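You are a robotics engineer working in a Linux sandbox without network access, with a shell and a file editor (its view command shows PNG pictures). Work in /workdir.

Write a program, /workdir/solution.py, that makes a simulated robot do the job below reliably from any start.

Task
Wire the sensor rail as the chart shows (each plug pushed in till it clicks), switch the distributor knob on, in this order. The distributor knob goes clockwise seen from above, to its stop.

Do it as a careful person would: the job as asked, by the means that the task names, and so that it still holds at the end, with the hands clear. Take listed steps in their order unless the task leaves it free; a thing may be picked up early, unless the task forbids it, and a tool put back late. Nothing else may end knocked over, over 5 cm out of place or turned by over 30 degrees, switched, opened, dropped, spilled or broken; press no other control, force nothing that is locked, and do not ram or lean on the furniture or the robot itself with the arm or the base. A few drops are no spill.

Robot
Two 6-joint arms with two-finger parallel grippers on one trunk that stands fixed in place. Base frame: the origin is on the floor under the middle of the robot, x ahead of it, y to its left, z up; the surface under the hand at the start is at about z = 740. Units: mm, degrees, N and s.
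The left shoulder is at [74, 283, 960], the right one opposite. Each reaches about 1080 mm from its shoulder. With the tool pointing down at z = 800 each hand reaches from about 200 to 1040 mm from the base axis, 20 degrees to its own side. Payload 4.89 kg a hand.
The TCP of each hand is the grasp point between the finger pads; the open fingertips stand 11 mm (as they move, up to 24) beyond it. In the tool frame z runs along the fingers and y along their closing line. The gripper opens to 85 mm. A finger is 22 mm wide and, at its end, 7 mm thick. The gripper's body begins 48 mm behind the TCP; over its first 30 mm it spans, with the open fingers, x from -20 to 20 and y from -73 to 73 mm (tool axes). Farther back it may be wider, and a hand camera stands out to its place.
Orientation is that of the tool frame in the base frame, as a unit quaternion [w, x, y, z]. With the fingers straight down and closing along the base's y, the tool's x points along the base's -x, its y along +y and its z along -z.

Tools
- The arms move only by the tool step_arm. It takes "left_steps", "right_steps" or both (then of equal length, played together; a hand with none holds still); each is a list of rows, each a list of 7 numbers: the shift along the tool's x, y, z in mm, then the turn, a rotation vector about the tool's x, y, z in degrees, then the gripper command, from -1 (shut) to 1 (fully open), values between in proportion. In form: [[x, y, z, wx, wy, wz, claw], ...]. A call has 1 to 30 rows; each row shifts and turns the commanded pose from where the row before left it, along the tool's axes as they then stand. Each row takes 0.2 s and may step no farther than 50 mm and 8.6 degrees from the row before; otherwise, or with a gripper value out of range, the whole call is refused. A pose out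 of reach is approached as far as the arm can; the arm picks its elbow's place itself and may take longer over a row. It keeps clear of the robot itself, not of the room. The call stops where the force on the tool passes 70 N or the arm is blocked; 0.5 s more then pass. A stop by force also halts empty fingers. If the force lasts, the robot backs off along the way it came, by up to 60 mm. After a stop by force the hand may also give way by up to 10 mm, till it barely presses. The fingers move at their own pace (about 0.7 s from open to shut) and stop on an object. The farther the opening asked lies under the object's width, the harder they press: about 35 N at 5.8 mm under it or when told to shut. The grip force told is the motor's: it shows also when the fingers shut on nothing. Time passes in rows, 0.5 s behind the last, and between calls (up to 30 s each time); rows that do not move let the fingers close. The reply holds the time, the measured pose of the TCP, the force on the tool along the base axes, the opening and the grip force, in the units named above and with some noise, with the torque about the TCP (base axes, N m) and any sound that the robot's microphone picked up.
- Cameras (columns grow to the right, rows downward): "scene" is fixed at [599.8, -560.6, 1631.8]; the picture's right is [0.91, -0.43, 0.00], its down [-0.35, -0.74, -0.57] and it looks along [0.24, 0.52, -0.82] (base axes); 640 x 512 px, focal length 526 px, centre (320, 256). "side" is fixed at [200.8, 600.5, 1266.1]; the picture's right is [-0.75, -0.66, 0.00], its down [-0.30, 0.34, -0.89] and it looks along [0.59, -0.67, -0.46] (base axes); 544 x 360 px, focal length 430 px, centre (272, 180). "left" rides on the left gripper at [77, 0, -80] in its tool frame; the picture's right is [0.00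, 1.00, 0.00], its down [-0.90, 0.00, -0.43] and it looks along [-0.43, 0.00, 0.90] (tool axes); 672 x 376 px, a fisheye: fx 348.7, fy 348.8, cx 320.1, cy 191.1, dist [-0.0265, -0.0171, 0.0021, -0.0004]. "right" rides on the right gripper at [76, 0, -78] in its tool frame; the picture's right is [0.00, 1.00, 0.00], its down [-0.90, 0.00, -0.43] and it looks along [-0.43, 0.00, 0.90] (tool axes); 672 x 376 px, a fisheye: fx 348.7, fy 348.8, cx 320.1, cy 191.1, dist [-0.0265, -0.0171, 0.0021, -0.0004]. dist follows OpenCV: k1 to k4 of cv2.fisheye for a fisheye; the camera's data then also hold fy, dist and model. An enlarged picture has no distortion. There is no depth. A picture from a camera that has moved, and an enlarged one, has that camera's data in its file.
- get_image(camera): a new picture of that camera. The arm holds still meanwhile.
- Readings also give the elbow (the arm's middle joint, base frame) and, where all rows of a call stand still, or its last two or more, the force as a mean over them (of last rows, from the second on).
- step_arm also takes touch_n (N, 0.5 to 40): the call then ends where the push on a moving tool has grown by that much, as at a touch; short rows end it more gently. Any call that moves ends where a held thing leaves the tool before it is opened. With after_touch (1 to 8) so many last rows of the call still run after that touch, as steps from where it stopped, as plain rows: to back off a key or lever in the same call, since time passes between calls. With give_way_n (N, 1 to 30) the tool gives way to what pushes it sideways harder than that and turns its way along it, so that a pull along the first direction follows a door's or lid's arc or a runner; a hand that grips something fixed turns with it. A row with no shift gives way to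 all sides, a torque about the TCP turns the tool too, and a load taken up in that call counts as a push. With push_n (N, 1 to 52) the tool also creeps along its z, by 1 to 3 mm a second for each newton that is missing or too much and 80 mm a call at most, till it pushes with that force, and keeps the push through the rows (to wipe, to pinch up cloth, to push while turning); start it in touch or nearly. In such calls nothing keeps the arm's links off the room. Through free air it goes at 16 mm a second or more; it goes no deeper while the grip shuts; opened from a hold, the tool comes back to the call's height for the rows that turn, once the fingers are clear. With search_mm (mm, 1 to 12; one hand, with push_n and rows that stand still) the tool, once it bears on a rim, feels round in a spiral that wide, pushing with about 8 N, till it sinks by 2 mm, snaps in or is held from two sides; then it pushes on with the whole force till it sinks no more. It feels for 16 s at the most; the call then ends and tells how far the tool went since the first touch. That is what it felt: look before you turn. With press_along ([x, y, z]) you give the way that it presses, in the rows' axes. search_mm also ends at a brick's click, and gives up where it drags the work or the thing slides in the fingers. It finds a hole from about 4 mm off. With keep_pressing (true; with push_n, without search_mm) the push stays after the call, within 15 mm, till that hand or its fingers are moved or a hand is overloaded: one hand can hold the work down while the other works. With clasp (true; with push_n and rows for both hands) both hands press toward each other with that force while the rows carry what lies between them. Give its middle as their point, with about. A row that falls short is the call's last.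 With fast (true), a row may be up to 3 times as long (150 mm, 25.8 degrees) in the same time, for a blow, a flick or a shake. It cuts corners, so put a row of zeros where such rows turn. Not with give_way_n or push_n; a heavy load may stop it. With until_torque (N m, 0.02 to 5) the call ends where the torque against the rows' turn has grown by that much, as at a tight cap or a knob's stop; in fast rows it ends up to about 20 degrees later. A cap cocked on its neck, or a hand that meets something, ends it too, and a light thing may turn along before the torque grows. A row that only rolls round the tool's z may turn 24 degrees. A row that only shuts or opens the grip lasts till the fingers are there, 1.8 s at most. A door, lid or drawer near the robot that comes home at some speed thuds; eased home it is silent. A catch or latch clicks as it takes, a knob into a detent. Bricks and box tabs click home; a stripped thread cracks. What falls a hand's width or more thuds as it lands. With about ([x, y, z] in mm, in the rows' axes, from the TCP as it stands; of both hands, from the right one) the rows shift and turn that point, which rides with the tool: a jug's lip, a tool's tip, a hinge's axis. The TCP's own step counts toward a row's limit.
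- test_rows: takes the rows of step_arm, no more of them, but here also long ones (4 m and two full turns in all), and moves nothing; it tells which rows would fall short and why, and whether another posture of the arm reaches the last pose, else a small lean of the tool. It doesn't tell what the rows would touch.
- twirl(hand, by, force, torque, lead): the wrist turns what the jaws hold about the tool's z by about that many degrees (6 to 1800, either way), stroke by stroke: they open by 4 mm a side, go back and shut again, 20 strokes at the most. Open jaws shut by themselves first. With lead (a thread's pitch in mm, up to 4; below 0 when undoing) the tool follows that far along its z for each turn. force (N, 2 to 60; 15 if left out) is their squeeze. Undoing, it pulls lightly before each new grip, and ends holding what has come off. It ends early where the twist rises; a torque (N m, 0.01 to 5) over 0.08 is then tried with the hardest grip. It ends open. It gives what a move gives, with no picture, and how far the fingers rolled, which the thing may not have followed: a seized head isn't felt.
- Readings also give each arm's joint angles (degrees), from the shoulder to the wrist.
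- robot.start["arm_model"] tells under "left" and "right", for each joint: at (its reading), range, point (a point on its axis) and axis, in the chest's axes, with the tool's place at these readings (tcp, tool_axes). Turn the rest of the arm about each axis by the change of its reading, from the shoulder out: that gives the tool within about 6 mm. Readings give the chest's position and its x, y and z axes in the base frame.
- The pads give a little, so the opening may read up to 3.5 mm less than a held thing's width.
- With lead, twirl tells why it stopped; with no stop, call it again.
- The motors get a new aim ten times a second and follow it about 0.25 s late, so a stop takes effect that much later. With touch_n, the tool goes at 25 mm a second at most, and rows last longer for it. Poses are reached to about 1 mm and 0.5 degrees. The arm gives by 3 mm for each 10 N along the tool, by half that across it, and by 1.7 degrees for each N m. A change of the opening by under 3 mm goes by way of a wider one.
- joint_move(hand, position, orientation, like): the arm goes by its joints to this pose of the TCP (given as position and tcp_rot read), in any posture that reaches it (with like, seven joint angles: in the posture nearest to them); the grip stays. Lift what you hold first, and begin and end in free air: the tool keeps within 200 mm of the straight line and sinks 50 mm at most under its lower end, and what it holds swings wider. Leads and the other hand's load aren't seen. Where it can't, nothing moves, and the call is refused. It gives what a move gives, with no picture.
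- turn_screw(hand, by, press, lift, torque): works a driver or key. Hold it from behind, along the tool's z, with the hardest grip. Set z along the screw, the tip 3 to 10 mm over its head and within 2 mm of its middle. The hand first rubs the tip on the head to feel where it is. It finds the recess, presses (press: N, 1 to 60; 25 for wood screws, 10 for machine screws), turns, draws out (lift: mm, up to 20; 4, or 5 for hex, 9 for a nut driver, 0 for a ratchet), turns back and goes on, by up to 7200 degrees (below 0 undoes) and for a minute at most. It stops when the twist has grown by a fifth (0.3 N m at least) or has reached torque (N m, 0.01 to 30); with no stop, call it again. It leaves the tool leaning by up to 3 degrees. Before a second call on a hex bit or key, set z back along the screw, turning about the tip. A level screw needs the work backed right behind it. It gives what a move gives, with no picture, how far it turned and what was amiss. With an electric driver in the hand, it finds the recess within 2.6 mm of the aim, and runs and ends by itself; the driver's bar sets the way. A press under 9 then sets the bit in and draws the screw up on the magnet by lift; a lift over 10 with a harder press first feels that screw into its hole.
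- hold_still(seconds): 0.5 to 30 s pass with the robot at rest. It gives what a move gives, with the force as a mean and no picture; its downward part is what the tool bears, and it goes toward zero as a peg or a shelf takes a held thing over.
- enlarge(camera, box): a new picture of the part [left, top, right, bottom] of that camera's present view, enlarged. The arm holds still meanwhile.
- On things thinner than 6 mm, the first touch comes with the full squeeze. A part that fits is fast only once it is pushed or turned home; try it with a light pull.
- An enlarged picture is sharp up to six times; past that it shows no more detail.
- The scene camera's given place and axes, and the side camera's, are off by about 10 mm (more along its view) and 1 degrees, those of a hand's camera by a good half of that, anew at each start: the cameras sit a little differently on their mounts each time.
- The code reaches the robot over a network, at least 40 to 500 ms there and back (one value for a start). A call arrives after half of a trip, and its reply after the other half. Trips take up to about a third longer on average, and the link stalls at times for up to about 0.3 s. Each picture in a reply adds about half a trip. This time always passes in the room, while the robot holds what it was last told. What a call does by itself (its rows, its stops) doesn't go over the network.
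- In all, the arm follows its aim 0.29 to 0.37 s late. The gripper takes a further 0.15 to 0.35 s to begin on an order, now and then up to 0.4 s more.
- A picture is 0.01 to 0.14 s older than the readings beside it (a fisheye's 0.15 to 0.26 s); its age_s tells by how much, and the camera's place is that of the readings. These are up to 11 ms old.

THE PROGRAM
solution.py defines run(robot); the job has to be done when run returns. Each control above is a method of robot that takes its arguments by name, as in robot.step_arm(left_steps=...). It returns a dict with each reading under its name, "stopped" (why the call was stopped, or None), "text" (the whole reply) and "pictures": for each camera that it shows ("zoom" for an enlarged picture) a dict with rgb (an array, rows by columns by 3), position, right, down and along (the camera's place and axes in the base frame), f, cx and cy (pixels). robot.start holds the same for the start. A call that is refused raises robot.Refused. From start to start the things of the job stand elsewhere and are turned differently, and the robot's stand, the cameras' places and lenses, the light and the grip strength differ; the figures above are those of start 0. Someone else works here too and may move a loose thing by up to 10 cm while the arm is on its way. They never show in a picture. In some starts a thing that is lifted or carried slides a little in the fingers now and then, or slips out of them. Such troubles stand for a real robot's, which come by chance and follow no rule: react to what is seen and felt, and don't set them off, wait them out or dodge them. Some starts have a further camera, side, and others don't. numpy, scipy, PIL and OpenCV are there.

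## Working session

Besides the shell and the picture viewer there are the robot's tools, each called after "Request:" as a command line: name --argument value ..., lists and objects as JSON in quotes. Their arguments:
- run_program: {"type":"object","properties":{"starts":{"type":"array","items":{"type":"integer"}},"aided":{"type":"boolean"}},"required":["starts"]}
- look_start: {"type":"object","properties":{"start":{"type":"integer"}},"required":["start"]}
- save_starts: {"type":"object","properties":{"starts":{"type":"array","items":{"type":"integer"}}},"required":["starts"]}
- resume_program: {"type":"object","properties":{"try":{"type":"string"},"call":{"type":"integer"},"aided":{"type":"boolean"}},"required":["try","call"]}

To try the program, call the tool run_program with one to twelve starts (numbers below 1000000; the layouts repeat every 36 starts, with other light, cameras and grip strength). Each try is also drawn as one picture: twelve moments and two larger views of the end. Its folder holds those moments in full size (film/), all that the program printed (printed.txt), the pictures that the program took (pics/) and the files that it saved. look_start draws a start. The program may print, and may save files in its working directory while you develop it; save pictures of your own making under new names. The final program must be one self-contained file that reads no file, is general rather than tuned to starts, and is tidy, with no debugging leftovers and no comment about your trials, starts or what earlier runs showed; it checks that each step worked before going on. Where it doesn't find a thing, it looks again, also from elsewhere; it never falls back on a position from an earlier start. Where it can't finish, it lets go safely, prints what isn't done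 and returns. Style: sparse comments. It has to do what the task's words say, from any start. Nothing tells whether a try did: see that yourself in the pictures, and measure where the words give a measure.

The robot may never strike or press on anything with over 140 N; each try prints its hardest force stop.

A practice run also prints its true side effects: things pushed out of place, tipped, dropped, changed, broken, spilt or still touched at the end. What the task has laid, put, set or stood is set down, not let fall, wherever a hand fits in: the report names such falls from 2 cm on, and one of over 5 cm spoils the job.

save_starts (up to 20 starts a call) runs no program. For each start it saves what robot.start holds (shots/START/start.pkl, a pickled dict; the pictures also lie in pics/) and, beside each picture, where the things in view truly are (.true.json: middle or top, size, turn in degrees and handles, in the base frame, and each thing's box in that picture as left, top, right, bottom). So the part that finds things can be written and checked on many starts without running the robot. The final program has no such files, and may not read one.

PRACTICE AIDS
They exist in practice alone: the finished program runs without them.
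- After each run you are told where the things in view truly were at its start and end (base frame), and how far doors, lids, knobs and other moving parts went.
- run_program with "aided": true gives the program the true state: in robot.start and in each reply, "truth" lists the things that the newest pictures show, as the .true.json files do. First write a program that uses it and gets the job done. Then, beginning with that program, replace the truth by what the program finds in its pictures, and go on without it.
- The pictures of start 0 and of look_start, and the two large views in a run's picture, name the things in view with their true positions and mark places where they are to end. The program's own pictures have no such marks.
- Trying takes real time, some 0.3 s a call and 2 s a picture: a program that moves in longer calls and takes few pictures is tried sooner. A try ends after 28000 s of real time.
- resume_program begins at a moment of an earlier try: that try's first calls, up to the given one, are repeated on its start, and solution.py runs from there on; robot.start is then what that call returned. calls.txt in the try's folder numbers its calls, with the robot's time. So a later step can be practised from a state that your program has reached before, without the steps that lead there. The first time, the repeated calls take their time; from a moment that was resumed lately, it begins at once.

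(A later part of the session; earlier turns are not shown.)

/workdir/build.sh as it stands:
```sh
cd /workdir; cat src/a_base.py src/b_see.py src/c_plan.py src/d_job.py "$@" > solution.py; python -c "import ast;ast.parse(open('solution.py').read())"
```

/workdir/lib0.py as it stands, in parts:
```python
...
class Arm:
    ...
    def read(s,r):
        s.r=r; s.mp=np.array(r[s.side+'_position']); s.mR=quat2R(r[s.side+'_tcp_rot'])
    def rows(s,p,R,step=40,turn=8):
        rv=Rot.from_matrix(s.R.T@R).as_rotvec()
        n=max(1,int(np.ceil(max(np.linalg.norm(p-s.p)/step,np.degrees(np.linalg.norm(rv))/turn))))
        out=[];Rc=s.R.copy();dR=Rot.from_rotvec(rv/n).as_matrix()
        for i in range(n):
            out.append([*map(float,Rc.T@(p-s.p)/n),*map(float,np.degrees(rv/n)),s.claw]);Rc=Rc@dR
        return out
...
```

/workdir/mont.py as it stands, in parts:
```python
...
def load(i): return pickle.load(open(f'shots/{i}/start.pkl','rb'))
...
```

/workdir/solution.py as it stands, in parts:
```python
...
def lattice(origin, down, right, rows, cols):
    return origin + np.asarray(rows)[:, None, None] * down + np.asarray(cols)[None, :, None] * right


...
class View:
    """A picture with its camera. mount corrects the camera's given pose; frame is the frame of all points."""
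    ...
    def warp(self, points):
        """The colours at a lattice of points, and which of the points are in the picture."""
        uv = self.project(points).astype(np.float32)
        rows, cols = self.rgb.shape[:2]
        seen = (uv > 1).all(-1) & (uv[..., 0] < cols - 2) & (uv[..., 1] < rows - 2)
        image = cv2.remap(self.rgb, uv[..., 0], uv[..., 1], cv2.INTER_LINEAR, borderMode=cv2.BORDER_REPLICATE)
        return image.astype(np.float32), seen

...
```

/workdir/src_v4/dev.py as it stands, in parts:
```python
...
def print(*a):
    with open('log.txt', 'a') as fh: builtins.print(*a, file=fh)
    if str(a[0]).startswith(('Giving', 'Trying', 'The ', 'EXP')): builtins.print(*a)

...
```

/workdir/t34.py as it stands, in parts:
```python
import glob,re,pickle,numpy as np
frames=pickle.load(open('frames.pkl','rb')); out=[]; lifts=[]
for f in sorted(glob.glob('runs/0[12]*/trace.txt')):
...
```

```bash
cd /workdir; ls -la runs/027_start324 runs/027_start339; tail -3 runs/027_start324/*.txt | cut -c1-200; python -c "print([n+36 for n in (324,325,326,327,328,329,330,331,332,334,335,339)])"
```

```text
runs/027_start324:
total 12476
drwxr-xr-x   4 agent agent    4096 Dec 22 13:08 .
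drwxr-xr-x 111 agent agent    4096 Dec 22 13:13 ..
drwxr-xr-x   2 agent agent   20480 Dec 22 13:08 .link
-rw-r--r--   1 agent agent 8954157 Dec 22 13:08 log.pkl
-rw-r--r--   1 agent agent    3084 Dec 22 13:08 log.txt
drwxr-xr-x   2 agent agent    4096 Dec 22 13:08 pics
-rw-r--r--   1 agent agent       0 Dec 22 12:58 printed.txt
-rw-r--r--   1 agent agent  137408 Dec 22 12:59 raw00.jpg
-rw-r--r--   1 agent agent  137231 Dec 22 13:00 raw01.jpg
-rw-r--r--   1 agent agent  136458 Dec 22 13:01 raw02.jpg
-rw-r--r--   1 agent agent  137818 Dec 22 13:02 raw03.jpg
-rw-r--r--   1 agent agent  138075 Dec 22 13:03 raw04.jpg
-rw-r--r--   1 agent agent  136860 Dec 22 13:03 raw05.jpg
-rw-r--r--   1 agent agent  136466 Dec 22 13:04 raw06.jpg
-rw-r--r--   1 agent agent  136925 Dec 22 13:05 raw07.jpg
-rw-r--r--   1 agent agent  136683 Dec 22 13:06 raw08.jpg
-rw-r--r--   1 agent agent  135776 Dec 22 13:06 raw09.jpg
-rw-r--r--   1 agent agent  137093 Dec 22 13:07 raw10.jpg
-rw-r--r--   1 agent agent  138354 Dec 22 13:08 raw11.jpg
-rw-r--r--   1 agent agent   79280 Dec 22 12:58 solution.py
-rw-r--r--   1 agent agent  203720 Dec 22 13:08 state.pkl
-rw-r--r--   1 agent agent  146914 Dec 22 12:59 top00.jpg
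-rw-r--r--   1 agent agent  146663 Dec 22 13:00 top01.jpg
-rw-r--r--   1 agent agent  145632 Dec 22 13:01 top02.jpg
-rw-r--r--   1 agent agent  147528 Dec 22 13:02 top03.jpg
-rw-r--r--   1 agent agent  147894 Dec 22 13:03 top04.jpg
-rw-r--r--   1 agent agent  147129 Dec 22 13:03 top05.jpg
-rw-r--r--   1 agent agent  146628 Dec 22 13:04 top06.jpg
-rw-r--r--   1 agent agent  147198 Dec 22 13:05 top07.jpg
-rw-r--r--   1 agent agent  148293 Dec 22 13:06 top08.jpg
-rw-r--r--   1 agent agent  147280 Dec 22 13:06 top09.jpg
-rw-r--r--   1 agent agent  148913 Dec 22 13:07 top10.jpg
-rw-r--r--   1 agent agent  151190 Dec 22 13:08 top11.jpg
-rw-r--r--   1 agent agent   16705 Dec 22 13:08 trace.txt

runs/027_start339:
total 11336
drwxr-xr-x   4 agent agent    4096 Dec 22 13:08 .
drwxr-xr-x 111 agent agent    4096 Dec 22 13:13 ..
drwxr-xr-x   2 agent agent   16384 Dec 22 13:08 .link
-rw-r--r--   1 agent agent 7971826 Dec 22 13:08 log.pkl
-rw-r--r--   1 agent agent    3026 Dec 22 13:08 log.txt
drwxr-xr-x   2 agent agent    4096 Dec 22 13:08 pics
-rw-r--r--   1 agent agent       0 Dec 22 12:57 printed.txt
-rw-r--r--   1 agent agent  135593 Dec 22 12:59 raw00.jpg
-rw-r--r--   1 agent agent  135407 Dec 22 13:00 raw01.jpg
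-rw-r--r--   1 agent agent  122234 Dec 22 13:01 raw02.jpg
-rw-r--r--   1 agent agent  123291 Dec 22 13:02 raw03.jpg
-rw-r--r--   1 agent agent  123084 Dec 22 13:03 raw04.jpg
-rw-r--r--   1 agent agent  124422 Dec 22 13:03 raw05.jpg
-rw-r--r--   1 agent agent  122559 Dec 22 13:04 raw06.jpg
-rw-r--r--   1 agent agent  123375 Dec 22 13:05 raw07.jpg
-rw-r--r--   1 agent agent  122245 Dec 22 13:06 raw08.jpg
-rw-r--r--   1 agent agent  137164 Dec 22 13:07 raw09.jpg
-rw-r--r--   1 agent agent  137280 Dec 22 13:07 raw10.jpg
-rw-r--r--   1 agent agent  134714 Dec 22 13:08 raw11.jpg
-rw-r--r--   1 agent agent   79280 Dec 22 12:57 solution.py
-rw-r--r--   1 agent agent  204698 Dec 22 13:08 state.pkl
-rw-r--r--   1 agent agent  144816 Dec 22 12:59 top00.jpg
-rw-r--r--   1 agent agent  143781 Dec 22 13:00 top01.jpg
-rw-r--r--   1 agent agent  134000 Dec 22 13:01 top02.jpg
-rw-r--r--   1 agent agent  135812 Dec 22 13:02 top03.jpg
-rw-r--r--   1 agent agent  136785 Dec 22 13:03 top04.jpg
-rw-r--r--   1 agent agent  137677 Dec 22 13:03 top05.jpg
-rw-r--r--   1 agent agent  135216 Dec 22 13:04 top06.jpg
-rw-r--r--   1 agent agent  136475 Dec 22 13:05 top07.jpg
-rw-r--r--   1 agent agent  136636 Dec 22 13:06 top08.jpg
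-rw-r--r--   1 agent agent  148988 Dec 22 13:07 top09.jpg
-rw-r--r--   1 agent agent  150411 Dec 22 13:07 top10.jpg
-rw-r--r--   1 agent agent  147513 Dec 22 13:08 top11.jpg
-rw-r--r--   1 agent agent   16216 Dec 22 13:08 trace.txt
[360, 361, 362, 363, 364, 365, 366, 367, 368, 370, 371, 375]tail: option used in invalid context -- 3
```

```bash
cd /workdir && ./build.sh && wc -l solution.py && python - <<'E'
import ast,re,collections
s=open('solution.py').read(); t=ast.parse(s)
names=[n.name for n in ast.walk(t) if isinstance(n,(ast.FunctionDef,ast.ClassDef))]
names+=[x.id for n in t.body if isinstance(n,ast.Assign) for x in ast.walk(n.targets[0]) if isinstance(x,ast.Name)]
names+=[a.asname or a.name for n in t.body if isinstance(n,(ast.Import,ast.ImportFrom)) for a in n.names]
print([n for n in names if len(re.findall(r'\b'+n+r'\b',s))<2])
print([a for a in set(re.findall(r'self\.(\w+)\s*(?:,[^=\n]*)?=[^=]',s)) if len(re.findall(r'\.'+a+r'\b',s))<2])
print(re.findall(r'open\(|pickle|imwrite|truth',s))
E
```

```text
1478 solution.py
[]
[]
[]
```

Request:
run_program --starts '[360,361,362,363,364,365,366,367,368,370,371,375]'

```text
start 360: the program ran to its end; ended at 877 s after 359 calls; force stops 0; side effects: none; picture: runs/029_start360/film.png
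truly, at the start (base frame, mm): yellow lead middle [594.0, 86.0, 743.0]; yellow plug middle [701.0, 141.0, 747.0], turned -74.0 degrees; yellow plug middle [718.0, 84.0, 747.0], turned 92.0 degrees; yellow lead middle [645.0, -193.0, 744.0]; yellow plug middle [720.0, -102.0, 747.0], turned 125.0 degrees; yellow plug middle [765.0, -150.0, 747.0], turned 120.0 degrees; black lead middle [594.0, -36.0, 745.0]; black plug middle [704.0, 6.0, 747.0], turned -64.0 degrees; black plug middle [704.0, -57.0, 748.0], turned 107.0 degrees; black lead middle [649.0, -347.0, 743.0]; black plug middle [763.0, -306.0, 747.0], turned 74.0 degrees; black plug middle [769.0, -368.0, 747.0], turned -67.0 degrees; yellow lead middle [691.0, 352.0, 743.0]; yellow plug middle [804.0, 307.0, 747.0], turned 32.0 degrees; yellow plug middle [767.0, 257.0, 747.0], turned -109.0 degrees; yellow lead middle [554.0, -163.0, 743.0]
truly, at the end (base frame, mm): yellow lead middle [709.0, 116.0, 762.0]; yellow plug middle [823.0, 180.0, 785.0], turned -88.0 degrees; yellow plug middle [823.0, 55.0, 784.0], turned -3.0 degrees; yellow lead middle [709.0, -225.0, 765.0]; yellow plug middle [823.0, -155.0, 785.0], turned -89.0 degrees; yellow plug middle [823.0, -280.0, 785.0], turned -13.0 degrees; black lead middle [715.0, 25.0, 765.0]; black plug middle [823.0, -66.0, 785.0], turned -93.0 degrees; black plug middle [823.0, 120.0, 785.0], turned 91.0 degrees; black lead middle [715.0, -129.0, 766.0]; black plug middle [823.0, -35.0, 785.0], turned -89.0 degrees; black plug middle [823.0, -220.0, 785.0], turned 88.0 degrees; yellow lead middle [717.0, 131.0, 768.0]; yellow plug middle [823.0, 240.0, 785.0], turned -89.0 degrees; yellow plug middle [823.0, 25.0, 784.0], turned 9.0 degrees;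 yellow lead middle [724.0, -212.0, 766.0]
The rail is wired and the distributor is on.

start 361: the program ran to its end; ended at 1094 s after 523 calls; force stops 0; side effects: none; picture: runs/029_start361/film.png
truly, at the start (base frame, mm): yellow lead middle [663.0, 12.0, 743.0]; yellow plug middle [782.0, 40.0, 747.0], turned 68.0 degrees; yellow plug middle [780.0, -22.0, 747.0], turned -73.0 degrees; yellow lead middle [644.0, -172.0, 743.0]; yellow plug middle [762.0, -138.0, 747.0], turned -82.0 degrees; yellow plug middle [763.0, -200.0, 747.0], turned -75.0 degrees; black lead middle [650.0, -137.0, 744.0]; black plug middle [768.0, -107.0, 747.0], turned -90.0 degrees; black plug middle [768.0, -168.0, 747.0], turned -90.0 degrees; black lead middle [787.0, -632.0, 743.0]; black plug middle [872.0, -543.0, 747.0], turned 100.0 degrees; black plug middle [904.0, -596.0, 747.0], turned -40.0 degrees; yellow lead middle [761.0, 129.0, 743.0]; yellow plug middle [857.0, 200.0, 747.0], turned 112.0 degrees; yellow plug middle [884.0, 145.0, 747.0], turned -63.0 degrees; yellow lead middle [703.0, -516.0, 743.0]
truly, at the end (base frame, mm): yellow lead middle [710.0, -35.0, 763.0]; yellow plug middle [823.0, 30.0, 785.0], turned -89.0 degrees; yellow plug middle [823.0, -95.0, 785.0], turned 71.0 degrees; yellow lead middle [722.0, -368.0, 768.0]; yellow plug middle [822.0, -247.0, 785.0], turned -57.0 degrees; yellow plug middle [823.0, -490.0, 785.0], turned 88.0 degrees; black lead middle [714.0, -279.0, 765.0]; black plug middle [823.0, -185.0, 785.0], turned -88.0 degrees; black plug middle [822.0, -370.0, 784.0], turned 62.0 degrees; black lead middle [714.0, -124.0, 766.0]; black plug middle [823.0, -30.0, 785.0], turned -88.0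 degrees; black plug middle [823.0, -215.0, 785.0], turned 72.0 degrees; yellow lead middle [718.0, -15.0, 768.0]; yellow plug middle [823.0, 90.0, 785.0], turned -89.0 degrees; yellow plug middle [823.0, -125.0, 785.0], turned -32.0 degrees; yellow lead middle [710.0, -367.0, 762.0]
The rail is wired and the distributor is on.

start 362: the program ran to its end; ended at 760 s after 329 calls; force stops 0; side effects: none; picture: runs/029_start362/film.png
truly, at the start (base frame, mm): yellow lead middle [693.0, 198.0, 743.0]; yellow plug middle [813.0, 221.0, 747.0], turned 65.0 degrees; yellow plug middle [808.0, 159.0, 747.0], turned -76.0 degrees; yellow lead middle [572.0, 10.0, 743.0]; yellow plug middle [689.0, 46.0, 747.0], turned 89.0 degrees; yellow plug middle [692.0, -16.0, 747.0], turned -87.0 degrees; black lead middle [686.0, 76.0, 744.0]; black plug middle [800.0, 115.0, 747.0], turned -83.0 degrees; black plug middle [804.0, 53.0, 747.0], turned 94.0 degrees; black lead middle [708.0, -358.0, 743.0]; black plug middle [812.0, -295.0, 747.0], turned 85.0 degrees; black plug middle [830.0, -354.0, 747.0], turned -56.0 degrees; yellow lead middle [632.0, 281.0, 743.0]; yellow plug middle [743.0, 330.0, 747.0], turned 78.0 degrees; yellow plug middle [753.0, 269.0, 747.0], turned -63.0 degrees; yellow lead middle [601.0, -226.0, 743.0]
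truly, at the end (base frame, mm): yellow lead middle [710.0, 176.0, 763.0]; yellow plug middle [822.0, 230.0, 784.0], turned -39.0 degrees; yellow plug middle [823.0, 105.0, 785.0], turned 88.0 degrees; yellow lead middle [709.0, -168.0, 763.0]; yellow plug middle [823.0, -105.0, 785.0], turned -89.0 degrees; yellow plug middle [823.0, -230.0, 785.0], turned -75.0 degrees; black lead middle [715.0, 81.0, 763.0]; black plug middle [823.0, 170.0, 784.0], turned -43.0 degrees; black plug middle [822.0, -15.0, 784.0], turned 20.0 degrees; black lead middle [715.0, -78.0, 763.0]; black plug middle [823.0, 15.0, 785.0], turned -88.0 degrees; black plug middle [823.0, -170.0, 785.0], turned 50.0 degrees; yellow lead middle [720.0, 174.0, 765.0]; yellow plug middle [823.0, 290.0, 785.0], turned -88.0 degrees; yellow plug middle [823.0, 75.0, 785.0], turned -87.0 degrees; yellow lead middle [725.0, -168.0, 764.0]
The rail is wired and the distributor is on.

start 363: the program ran to its end; ended at 1065 s after 427 calls; force stops 0; side effects: none; picture: runs/029_start363/film.png
truly, at the start (base frame, mm): yellow lead middle [703.0, 119.0, 746.0]; yellow plug middle [800.0, 193.0, 747.0], turned 113.0 degrees; yellow plug middle [828.0, 129.0, 747.0], turned -141.0 degrees; yellow lead middle [736.0, -117.0, 743.0]; yellow plug middle [858.0, -108.0, 747.0], turned 59.0 degrees; yellow plug middle [846.0, -169.0, 747.0], turned -82.0 degrees; black lead middle [718.0, 106.0, 744.0]; black plug middle [833.0, 64.0, 747.0], turned 58.0 degrees; black plug middle [793.0, 8.0, 747.0], turned 50.0 degrees; black lead middle [668.0, -427.0, 743.0]; black plug middle [767.0, -355.0, 747.0], turned 90.0 degrees; black plug middle [789.0, -413.0, 747.0], turned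 -51.0 degrees; yellow lead middle [590.0, 213.0, 742.0]; yellow plug middle [700.0, 267.0, 747.0], turned -78.0 degrees; yellow plug middle [712.0, 206.0, 747.0], turned -78.0 degrees; yellow lead middle [661.0, -184.0, 743.0]
truly, at the end (base frame, mm): yellow lead middle [759.0, -219.0, 763.0]; yellow plug middle [873.0, -155.0, 785.0], turned -85.0 degrees; yellow plug middle [873.0, -280.0, 785.0], turned -44.0 degrees; yellow lead middle [774.0, -218.0, 763.0]; yellow plug middle [873.0, -96.0, 785.0], turned 79.0 degrees; yellow plug middle [873.0, -340.0, 785.0], turned 88.0 degrees; black lead middle [764.0, 27.0, 763.0]; black plug middle [873.0, 120.0, 784.0], turned 38.0 degrees; black plug middle [873.0, -65.0, 784.0], turned 82.0 degrees; black lead middle [765.0, -129.0, 763.0]; black plug middle [873.0, -35.0, 785.0], turned -89.0 degrees; black plug middle [873.0, -220.0, 785.0], turned -55.0 degrees; yellow lead middle [759.0, 116.0, 763.0]; yellow plug middle [873.0, 180.0, 785.0], turned -87.0 degrees; yellow plug middle [873.0, 55.0, 785.0], turned -84.0 degrees; yellow lead middle [767.0, 129.0, 769.0]
The rail is wired and the distributor is on.

start 364: the program ran to its end; ended at 1090 s after 461 calls; force stops 0; side effects: none; picture: runs/029_start364/film.png
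truly, at the start (base frame, mm): yellow lead middle [546.0, 64.0, 744.0]; yellow plug middle [666.0, 45.0, 747.0], turned 69.0 degrees; yellow plug middle [641.0, -12.0, 747.0], turned 65.0 degrees; yellow lead middle [546.0, -156.0, 743.0]; yellow plug middle [668.0, -170.0, 747.0], turned 48.0 degrees; yellow plug middle [645.0, -228.0, 747.0], turned -93.0 degrees; black lead middle [639.0, -68.0, 743.0]; black plug middle [756.0, -35.0, 747.0], turned -82.0 degrees; black plug middle [757.0, -97.0, 747.0], turned 84.0 degrees; black lead middle [665.0, -507.0, 743.0]; black plug middle [767.0, -441.0, 747.0], turned 87.0 degrees; black plug middle [787.0, -500.0, 747.0], turned -54.0 degrees; yellow lead middle [511.0, 135.0, 744.0]; yellow plug middle [616.0, 198.0, 747.0], turned -71.0 degrees; yellow plug middle [631.0, 144.0, 747.0], turned -74.0 degrees; yellow lead middle [631.0, -316.0, 743.0]
truly, at the end (base frame, mm): yellow lead middle [669.0, 33.0, 763.0]; yellow plug middle [773.0, 139.0, 785.0], turned -86.0 degrees; yellow plug middle [773.0, -75.0, 785.0], turned 72.0 degrees; yellow lead middle [674.0, -320.0, 766.0]; yellow plug middle [773.0, -196.0, 785.0], turned -83.0 degrees; yellow plug middle [772.0, -440.0, 785.0], turned 66.0 degrees; black lead middle [664.0, -225.0, 764.0]; black plug middle [772.0, -134.0, 785.0], turned -69.0 degrees; black plug middle [772.0, -320.0, 784.0], turned -61.0 degrees; black lead middle [664.0, -74.0, 765.0]; black plug middle [773.0, 19.0, 784.0], turned -86.0 degrees; black plug middle [773.0, -165.0, 785.0], turned 85.0 degrees; yellow lead middle [659.0, 16.0, 765.0]; yellow plug middle [773.0, 80.0, 785.0], turned -91.0 degrees; yellow plug middle [773.0, -45.0, 785.0], turned 115.0 degrees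; yellow lead middle [659.0, -317.0, 762.0]
The rail is wired and the distributor is on.

start 365: the program ran to its end; ended at 1126 s after 451 calls; force stops 0; side effects: none; picture: runs/029_start365/film.png
truly, at the start (base frame, mm): yellow lead middle [674.0, 106.0, 743.0]; yellow plug middle [795.0, 119.0, 747.0], turned 60.0 degrees; yellow plug middle [786.0, 57.0, 747.0], turned -81.0 degrees; yellow lead middle [667.0, -136.0, 743.0]; yellow plug middle [787.0, -118.0, 747.0], turned 62.0 degrees; yellow plug middle [780.0, -180.0, 747.0], turned -78.0 degrees; black lead middle [649.0, -13.0, 743.0]; black plug middle [769.0, 7.0, 747.0], turned 64.0 degrees; black plug middle [764.0, -55.0, 747.0], turned -77.0 degrees; black lead middle [588.0, -337.0, 743.0]; black plug middle [709.0, -394.0, 747.0], turned -121.0 degrees; black plug middle [647.0, -429.0, 747.0], turned 55.0 degrees; yellow lead middle [677.0, 261.0, 743.0]; yellow plug middle [791.0, 303.0, 747.0], turned 74.0 degrees; yellow plug middle [797.0, 241.0, 747.0], turned -67.0 degrees; yellow lead middle [600.0, -291.0, 746.0]
truly, at the end (base frame, mm): yellow lead middle [722.0, -273.0, 792.0]; yellow plug middle [823.0, -146.0, 785.0], turned 41.0 degrees; yellow plug middle [823.0, -390.0, 785.0], turned 91.0 degrees; yellow lead middle [718.0, 82.0, 768.0]; yellow plug middle [823.0, 190.0, 785.0], turned -95.0 degrees; yellow plug middle [823.0, -25.0, 784.0], turned -69.0 degrees; black lead middle [714.0, -26.0, 764.0]; black plug middle [823.0, 70.0, 785.0], turned -84.0 degrees; black plug middle [823.0, -115.0, 785.0], turned -80.0 degrees; black lead middle [714.0, -177.0, 768.0]; black plug middle [823.0, -270.0, 785.0], turned 104.0 degrees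; black plug middle [823.0, -85.0, 784.0], turned 100.0 degrees; yellow lead middle [709.0, 66.0, 762.0]; yellow plug middle [823.0, 130.0, 785.0], turned -87.0 degrees; yellow plug middle [823.0, 5.0, 784.0], turned -70.0 degrees; yellow lead middle [720.0, -282.0, 775.0]
Trying again: a cable lies in the fingers' way.
Trying again: the lead cannot be lifted.
The rail is wired and the distributor is on.

start 366: the program ran to its end; ended at 867 s after 345 calls; force stops 0; side effects: none; picture: runs/029_start366/film.png
truly, at the start (base frame, mm): yellow lead middle [551.0, 127.0, 743.0]; yellow plug middle [679.0, 132.0, 747.0], turned 80.0 degrees; yellow plug middle [651.0, 63.0, 747.0], turned 94.0 degrees; yellow lead middle [617.0, -65.0, 743.0]; yellow plug middle [739.0, -75.0, 747.0], turned 50.0 degrees; yellow plug middle [718.0, -134.0, 747.0], turned -91.0 degrees; black lead middle [656.0, 70.0, 743.0]; black plug middle [777.0, 95.0, 747.0], turned 85.0 degrees; black plug middle [772.0, 33.0, 747.0], turned 87.0 degrees; black lead middle [704.0, -379.0, 743.0]; black plug middle [826.0, -378.0, 747.0], turned 75.0 degrees; black plug middle [811.0, -438.0, 747.0], turned -94.0 degrees; yellow lead middle [568.0, 192.0, 744.0]; yellow plug middle [672.0, 253.0, 747.0], turned 108.0 degrees; yellow plug middle [686.0, 211.0, 747.0], turned -69.0 degrees; yellow lead middle [686.0, -280.0, 743.0]
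truly, at the end (base frame, mm): yellow lead middle [709.0, 115.0, 765.0]; yellow plug middle [823.0, 180.0, 785.0], turned -90.0 degrees; yellow plug middle [823.0, 55.0, 785.0], turned -88.0 degrees; yellow lead middle [725.0, -217.0, 764.0]; yellow plug middle [823.0, -95.0, 785.0], turned -91.0 degrees; yellow plug middle [823.0, -340.0, 785.0], turned -75.0 degrees; black lead middle [715.0, 28.0, 763.0]; black plug middle [823.0, 120.0, 785.0], turned -101.0 degrees; black plug middle [823.0, -65.0, 785.0], turned 83.0 degrees; black lead middle [715.0, -129.0, 763.0]; black plug middle [823.0, -35.0, 785.0], turned -89.0 degrees; black plug middle [823.0, -220.0, 785.0], turned 88.0 degrees; yellow lead middle [719.0, 131.0, 764.0]; yellow plug middle [823.0, 240.0, 785.0], turned -89.0 degrees; yellow plug middle [823.0, 25.0, 785.0], turned -87.0 degrees; yellow lead middle [709.0, -218.0, 763.0]
The rail is wired and the distributor is on.

start 367: the program ran to its end; ended at 853 s after 384 calls; force stops 0; side effects: none; picture: runs/029_start367/film.png
truly, at the start (base frame, mm): yellow lead middle [528.0, 64.0, 743.0]; yellow plug middle [649.0, 81.0, 747.0], turned 83.0 degrees; yellow plug middle [642.0, 20.0, 747.0], turned -95.0 degrees; yellow lead middle [603.0, -192.0, 743.0]; yellow plug middle [713.0, -160.0, 747.0], turned 97.0 degrees; yellow plug middle [725.0, -221.0, 747.0], turned -77.0 degrees; black lead middle [602.0, -103.0, 743.0]; black plug middle [712.0, -51.0, 747.0], turned -72.0 degrees; black plug middle [723.0, -112.0, 747.0], turned 93.0 degrees; black lead middle [563.0, -453.0, 743.0]; black plug middle [656.0, -374.0, 747.0], turned 95.0 degrees; black plug middle [683.0, -430.0, 747.0],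 turned -46.0 degrees; yellow lead middle [535.0, 216.0, 743.0]; yellow plug middle [655.0, 239.0, 747.0], turned 84.0 degrees; yellow plug middle [651.0, 177.0, 747.0], turned -91.0 degrees; yellow lead middle [543.0, -303.0, 743.0]
truly, at the end (base frame, mm): yellow lead middle [660.0, 65.0, 763.0]; yellow plug middle [773.0, 130.0, 785.0], turned -88.0 degrees; yellow plug middle [773.0, 5.0, 785.0], turned -27.0 degrees; yellow lead middle [676.0, -260.0, 764.0]; yellow plug middle [773.0, -145.0, 785.0], turned 55.0 degrees; yellow plug middle [773.0, -390.0, 785.0], turned 88.0 degrees; black lead middle [664.0, -24.0, 764.0]; black plug middle [773.0, 70.0, 784.0], turned -73.0 degrees; black plug middle [773.0, -115.0, 785.0], turned 40.0 degrees; black lead middle [665.0, -178.0, 764.0]; black plug middle [772.0, -85.0, 786.0], turned -96.0 degrees; black plug middle [773.0, -270.0, 785.0], turned 87.0 degrees; yellow lead middle [668.0, 82.0, 769.0]; yellow plug middle [773.0, 190.0, 785.0], turned -93.0 degrees; yellow plug middle [773.0, -25.0, 785.0], turned 93.0 degrees; yellow lead middle [659.0, -266.0, 764.0]
Trying again: a cable lies in the fingers' way.
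The rail is wired and the distributor is on.

start 368: the program ran to its end; ended at 921 s after 381 calls; force stops 0; side effects: none; picture: runs/029_start368/film.png
truly, at the start (base frame, mm): yellow lead middle [681.0, 55.0, 743.0]; yellow plug middle [790.0, 111.0, 747.0], turned -76.0 degrees; yellow plug middle [802.0, 50.0, 747.0], turned 100.0 degrees; yellow lead middle [654.0, -172.0, 743.0]; yellow plug middle [758.0, -107.0, 747.0], turned 86.0 degrees; yellow plug middle [776.0, -166.0, 747.0], turned -55.0 degrees; black lead middle [603.0, 0.0, 744.0]; black plug middle [723.0, 11.0, 747.0], turned 88.0 degrees; black plug middle [716.0, -52.0, 747.0], turned 79.0 degrees; black lead middle [702.0, -335.0, 744.0]; black plug middle [818.0, -372.0, 747.0], turned -122.0 degrees; black plug middle [785.0, -424.0, 747.0], turned -123.0 degrees; yellow lead middle [704.0, 312.0, 743.0]; yellow plug middle [816.0, 264.0, 747.0], turned 31.0 degrees; yellow plug middle [778.0, 215.0, 747.0], turned -110.0 degrees; yellow lead middle [625.0, -293.0, 743.0]
truly, at the end (base frame, mm): yellow lead middle [709.0, 64.0, 763.0]; yellow plug middle [823.0, 130.0, 785.0], turned -89.0 degrees; yellow plug middle [823.0, 5.0, 784.0], turned -57.0 degrees; yellow lead middle [723.0, -268.0, 768.0]; yellow plug middle [823.0, -145.0, 784.0], turned -83.0 degrees; yellow plug middle [823.0, -390.0, 785.0], turned -78.0 degrees; black lead middle [715.0, -178.0, 764.0]; black plug middle [823.0, -85.0, 785.0], turned -88.0 degrees; black plug middle [823.0, -270.0, 785.0], turned -68.0 degrees; black lead middle [715.0, -22.0, 764.0]; black plug middle [823.0, 70.0, 785.0], turned -58.0 degrees; black plug middle [823.0, -115.0, 785.0],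 turned 88.0 degrees; yellow lead middle [718.0, 82.0, 768.0]; yellow plug middle [823.0, 190.0, 785.0], turned -91.0 degrees; yellow plug middle [823.0, -25.0, 785.0], turned -85.0 degrees; yellow lead middle [709.0, -269.0, 761.0]
The rail is wired and the distributor is on.

start 370: the program ran to its end; ended at 741 s after 338 calls; force stops 0; side effects: none; picture: runs/029_start370/film.png
truly, at the start (base frame, mm): yellow lead middle [636.0, 9.0, 743.0]; yellow plug middle [732.0, 85.0, 747.0], turned 93.0 degrees; yellow plug middle [757.0, 28.0, 747.0], turned -48.0 degrees; yellow lead middle [607.0, -248.0, 743.0]; yellow plug middle [720.0, -201.0, 747.0], turned 77.0 degrees; yellow plug middle [728.0, -262.0, 747.0], turned -64.0 degrees; black lead middle [563.0, -80.0, 743.0]; black plug middle [684.0, -63.0, 747.0], turned 62.0 degrees; black plug middle [677.0, -125.0, 747.0], turned -79.0 degrees; black lead middle [618.0, -430.0, 744.0]; black plug middle [744.0, -422.0, 747.0], turned -95.0 degrees; black plug middle [725.0, -476.0, 747.0], turned -99.0 degrees; yellow lead middle [580.0, 204.0, 743.0]; yellow plug middle [702.0, 213.0, 747.0], turned 58.0 degrees; yellow plug middle [690.0, 152.0, 747.0], turned -83.0 degrees; yellow lead middle [596.0, -390.0, 744.0]
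truly, at the end (base frame, mm): yellow lead middle [659.0, 16.0, 763.0]; yellow plug middle [773.0, 80.0, 785.0], turned -93.0 degrees; yellow plug middle [773.0, -45.0, 785.0], turned 63.0 degrees; yellow lead middle [659.0, -325.0, 767.0]; yellow plug middle [773.0, -255.0, 785.0], turned -87.0 degrees; yellow plug middle [773.0, -380.0, 785.0], turned -77.0 degrees; black lead middle [664.0, -72.0, 765.0]; black plug middle [773.0, 20.0, 785.0], turned -89.0 degrees; black plug middle [773.0, -164.0, 785.0], turned -81.0 degrees; black lead middle [666.0, -232.0, 769.0]; black plug middle [773.0, -320.0, 785.0], turned -90.0 degrees; black plug middle [773.0, -135.0, 785.0], turned 92.0 degrees; yellow lead middle [668.0, 32.0, 769.0]; yellow plug middle [773.0, 140.0, 785.0], turned -90.0 degrees; yellow plug middle [773.0, -75.0, 785.0], turned -75.0 degrees; yellow lead middle [674.0, -312.0, 768.0]
The rail is wired and the distributor is on.

start 371: the program ran to its end; ended at 980 s after 366 calls; force stops 0; side effects: none; picture: runs/029_start371/film.png
truly, at the start (base frame, mm): yellow lead middle [490.0, 24.0, 742.0]; yellow plug middle [612.0, 35.0, 747.0], turned 111.0 degrees; yellow plug middle [602.0, -26.0, 747.0], turned -99.0 degrees; yellow lead middle [586.0, -159.0, 743.0]; yellow plug middle [707.0, -152.0, 747.0], turned 58.0 degrees; yellow plug middle [695.0, -212.0, 747.0], turned -83.0 degrees; black lead middle [641.0, 44.0, 743.0]; black plug middle [763.0, 45.0, 747.0], turned -97.0 degrees; black plug middle [748.0, -15.0, 747.0], turned 68.0 degrees; black lead middle [581.0, -472.0, 743.0]; black plug middle [691.0, -417.0, 747.0], turned 81.0 degrees; black plug middle [703.0, -478.0, 747.0], turned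 -60.0 degrees; yellow lead middle [573.0, 155.0, 743.0]; yellow plug middle [655.0, 245.0, 747.0], turned 102.0 degrees; yellow plug middle [689.0, 193.0, 747.0], turned -39.0 degrees; yellow lead middle [632.0, -362.0, 743.0]
truly, at the end (base frame, mm): yellow lead middle [668.0, 82.0, 769.0]; yellow plug middle [773.0, 190.0, 785.0], turned -92.0 degrees; yellow plug middle [773.0, -25.0, 785.0], turned -77.0 degrees; yellow lead middle [660.0, -267.0, 763.0]; yellow plug middle [773.0, -205.0, 785.0], turned -92.0 degrees; yellow plug middle [773.0, -330.0, 785.0], turned 88.0 degrees; black lead middle [665.0, -22.0, 764.0]; black plug middle [773.0, 70.0, 785.0], turned 69.0 degrees; black plug middle [773.0, -115.0, 785.0], turned 85.0 degrees; black lead middle [665.0, -178.0, 763.0]; black plug middle [773.0, -85.0, 785.0], turned -89.0 degrees; black plug middle [773.0, -270.0, 785.0], turned -84.0 degrees; yellow lead middle [659.0, 66.0, 764.0]; yellow plug middle [773.0, 130.0, 785.0], turned -89.0 degrees; yellow plug middle [773.0, 5.0, 785.0], turned -86.0 degrees; yellow lead middle [675.0, -268.0, 764.0]
The rail is wired and the distributor is on.

start 375: the program ran to its end; ended at 1018 s after 421 calls; force stops 0; side effects: none; picture: runs/029_start375/film.png
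truly, at the start (base frame, mm): yellow lead middle [583.0, 165.0, 743.0]; yellow plug middle [680.0, 238.0, 747.0], turned 98.0 degrees; yellow plug middle [704.0, 181.0, 747.0], turned -46.0 degrees; yellow lead middle [643.0, -90.0, 743.0]; yellow plug middle [747.0, -26.0, 747.0], turned 86.0 degrees; yellow plug middle [765.0, -85.0, 747.0], turned -55.0 degrees; black lead middle [589.0, 83.0, 743.0]; black plug middle [703.0, 127.0, 747.0], turned -22.0 degrees; black plug middle [710.0, 65.0, 747.0], turned -68.0 degrees; black lead middle [652.0, -387.0, 743.0]; black plug middle [756.0, -323.0, 747.0], turned 86.0 degrees; black plug middle [774.0, -382.0, 747.0], turned -55.0 degrees; yellow lead middle [561.0, 370.0, 743.0]; yellow plug middle [683.0, 379.0, 747.0], turned 58.0 degrees; yellow plug middle [671.0, 318.0, 747.0], turned -83.0 degrees; yellow lead middle [649.0, -232.0, 743.0]
truly, at the end (base frame, mm): yellow lead middle [669.0, 181.0, 764.0]; yellow plug middle [773.0, 290.0, 785.0], turned -88.0 degrees; yellow plug middle [773.0, 74.0, 785.0], turned 90.0 degrees; yellow lead middle [660.0, -168.0, 762.0]; yellow plug middle [773.0, -105.0, 785.0], turned -88.0 degrees; yellow plug middle [773.0, -230.0, 785.0], turned 88.0 degrees; black lead middle [665.0, 76.0, 763.0]; black plug middle [773.0, 170.0, 785.0], turned 82.0 degrees; black plug middle [773.0, -15.0, 785.0], turned 81.0 degrees; black lead middle [665.0, -79.0, 763.0]; black plug middle [773.0, 15.0, 785.0], turned -89.0 degrees; black plug middle [773.0, -170.0, 785.0], turned 87.0 degrees; yellow lead middle [659.0, 168.0, 764.0]; yellow plug middle [773.0, 230.0, 785.0], turned -90.0 degrees; yellow plug middle [773.0, 105.0, 785.0], turned -174.0 degrees; yellow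 lead middle [675.0, -168.0, 763.0]
The rail is wired and the distributor is on.
```

```bash
cd /workdir; cp solution.py final_029.py; ls runs/029_start365 runs/029_start365/film; ls runs/029_start365/pics | tail -14
```

```text
runs/029_start365:
calls.txt
film
film.png
pics
printed.txt
solution.py

runs/029_start365/film:
00_0s.png
01_40s.png
02_73s.png
03_115s.png
04_184s.png
05_249s.png
06_349s.png
07_440s.png
08_632s.png
09_877s.png
10_974s.png
11_1126s.png
466_zoom.json
466_zoom.png
468_zoom.json
468_zoom.png
483_zoom.json
483_zoom.png
484_zoom.json
484_zoom.png
485_zoom.json
485_zoom.png
489_zoom.json
489_zoom.png
500_zoom.json
500_zoom.png
```

View /workdir/runs/029_start365/film.png

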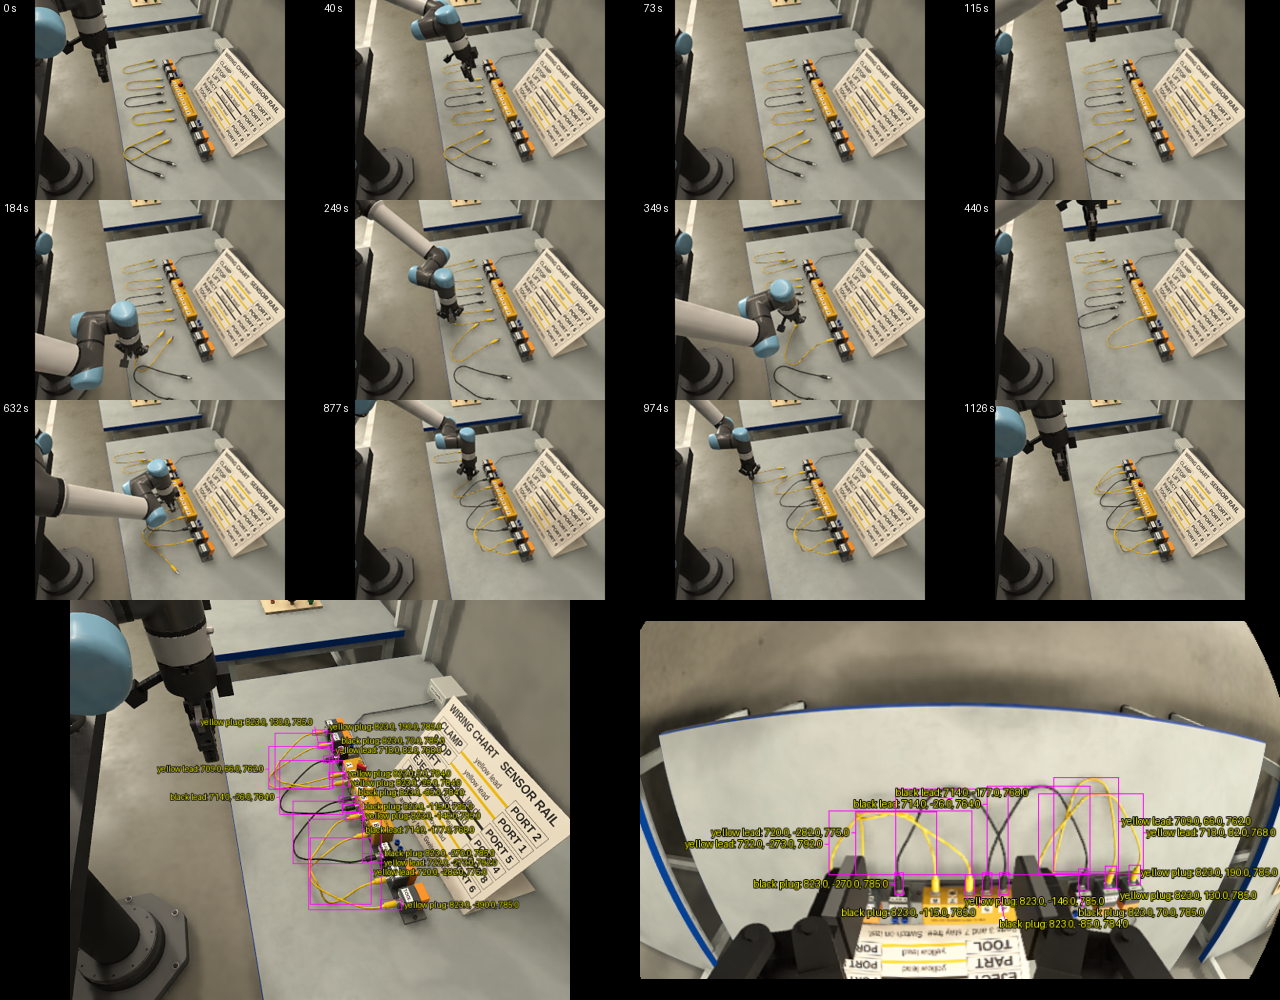

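```bash
cd /workdir && cat > ends.py <<'E'
import sys,glob,json,pickle,re,cv2,numpy as np
from solution import View,lattice,X,Y,Z
frames=pickle.load(open('frames.pkl','rb')); rows=[]
for d in sorted(glob.glob(f'runs/{sys.argv[1]}_*')):
    n=int(d.split('start')[1]); fs=sorted(glob.glob(d+'/pics/*_zoom.png'),key=lambda f:int(re.search(r'(\d+)_zoom',f).group(1)))[-5:]
    def view(f):
        p=json.load(open(f[:-3]+'json')); p['rgb']=cv2.imread(f); return View(p,frame=frames[n%36])
    g=lattice(45*Z,-X,-Y,np.arange(-50,110,.6),np.arange(-330,330,.6)); out=np.zeros(g.shape,np.uint8)
    for f in fs[:3]:
        im,seen=view(f).warp(g); out[seen]=im[seen]
    cv2.putText(out,str(n),(5,250),0,1.2,(0,0,255),2)
    k=[cv2.resize(cv2.imread(f)[::-1,::-1],(200,134))[:133+i] for i,f in enumerate(fs[3:])]
    rows.append(np.hstack([out,np.vstack(k)]))
rows+=[np.zeros_like(rows[0])]*(len(rows)%2); h=len(rows)//2
im=np.hstack([np.vstack(rows[:h]),np.vstack(rows[h:])]); cv2.imwrite('v/a.png',cv2.resize(im,None,fx=.75,fy=.75,interpolation=cv2.INTER_AREA))
E
python ends.py 029
```

```text
(no output)
```

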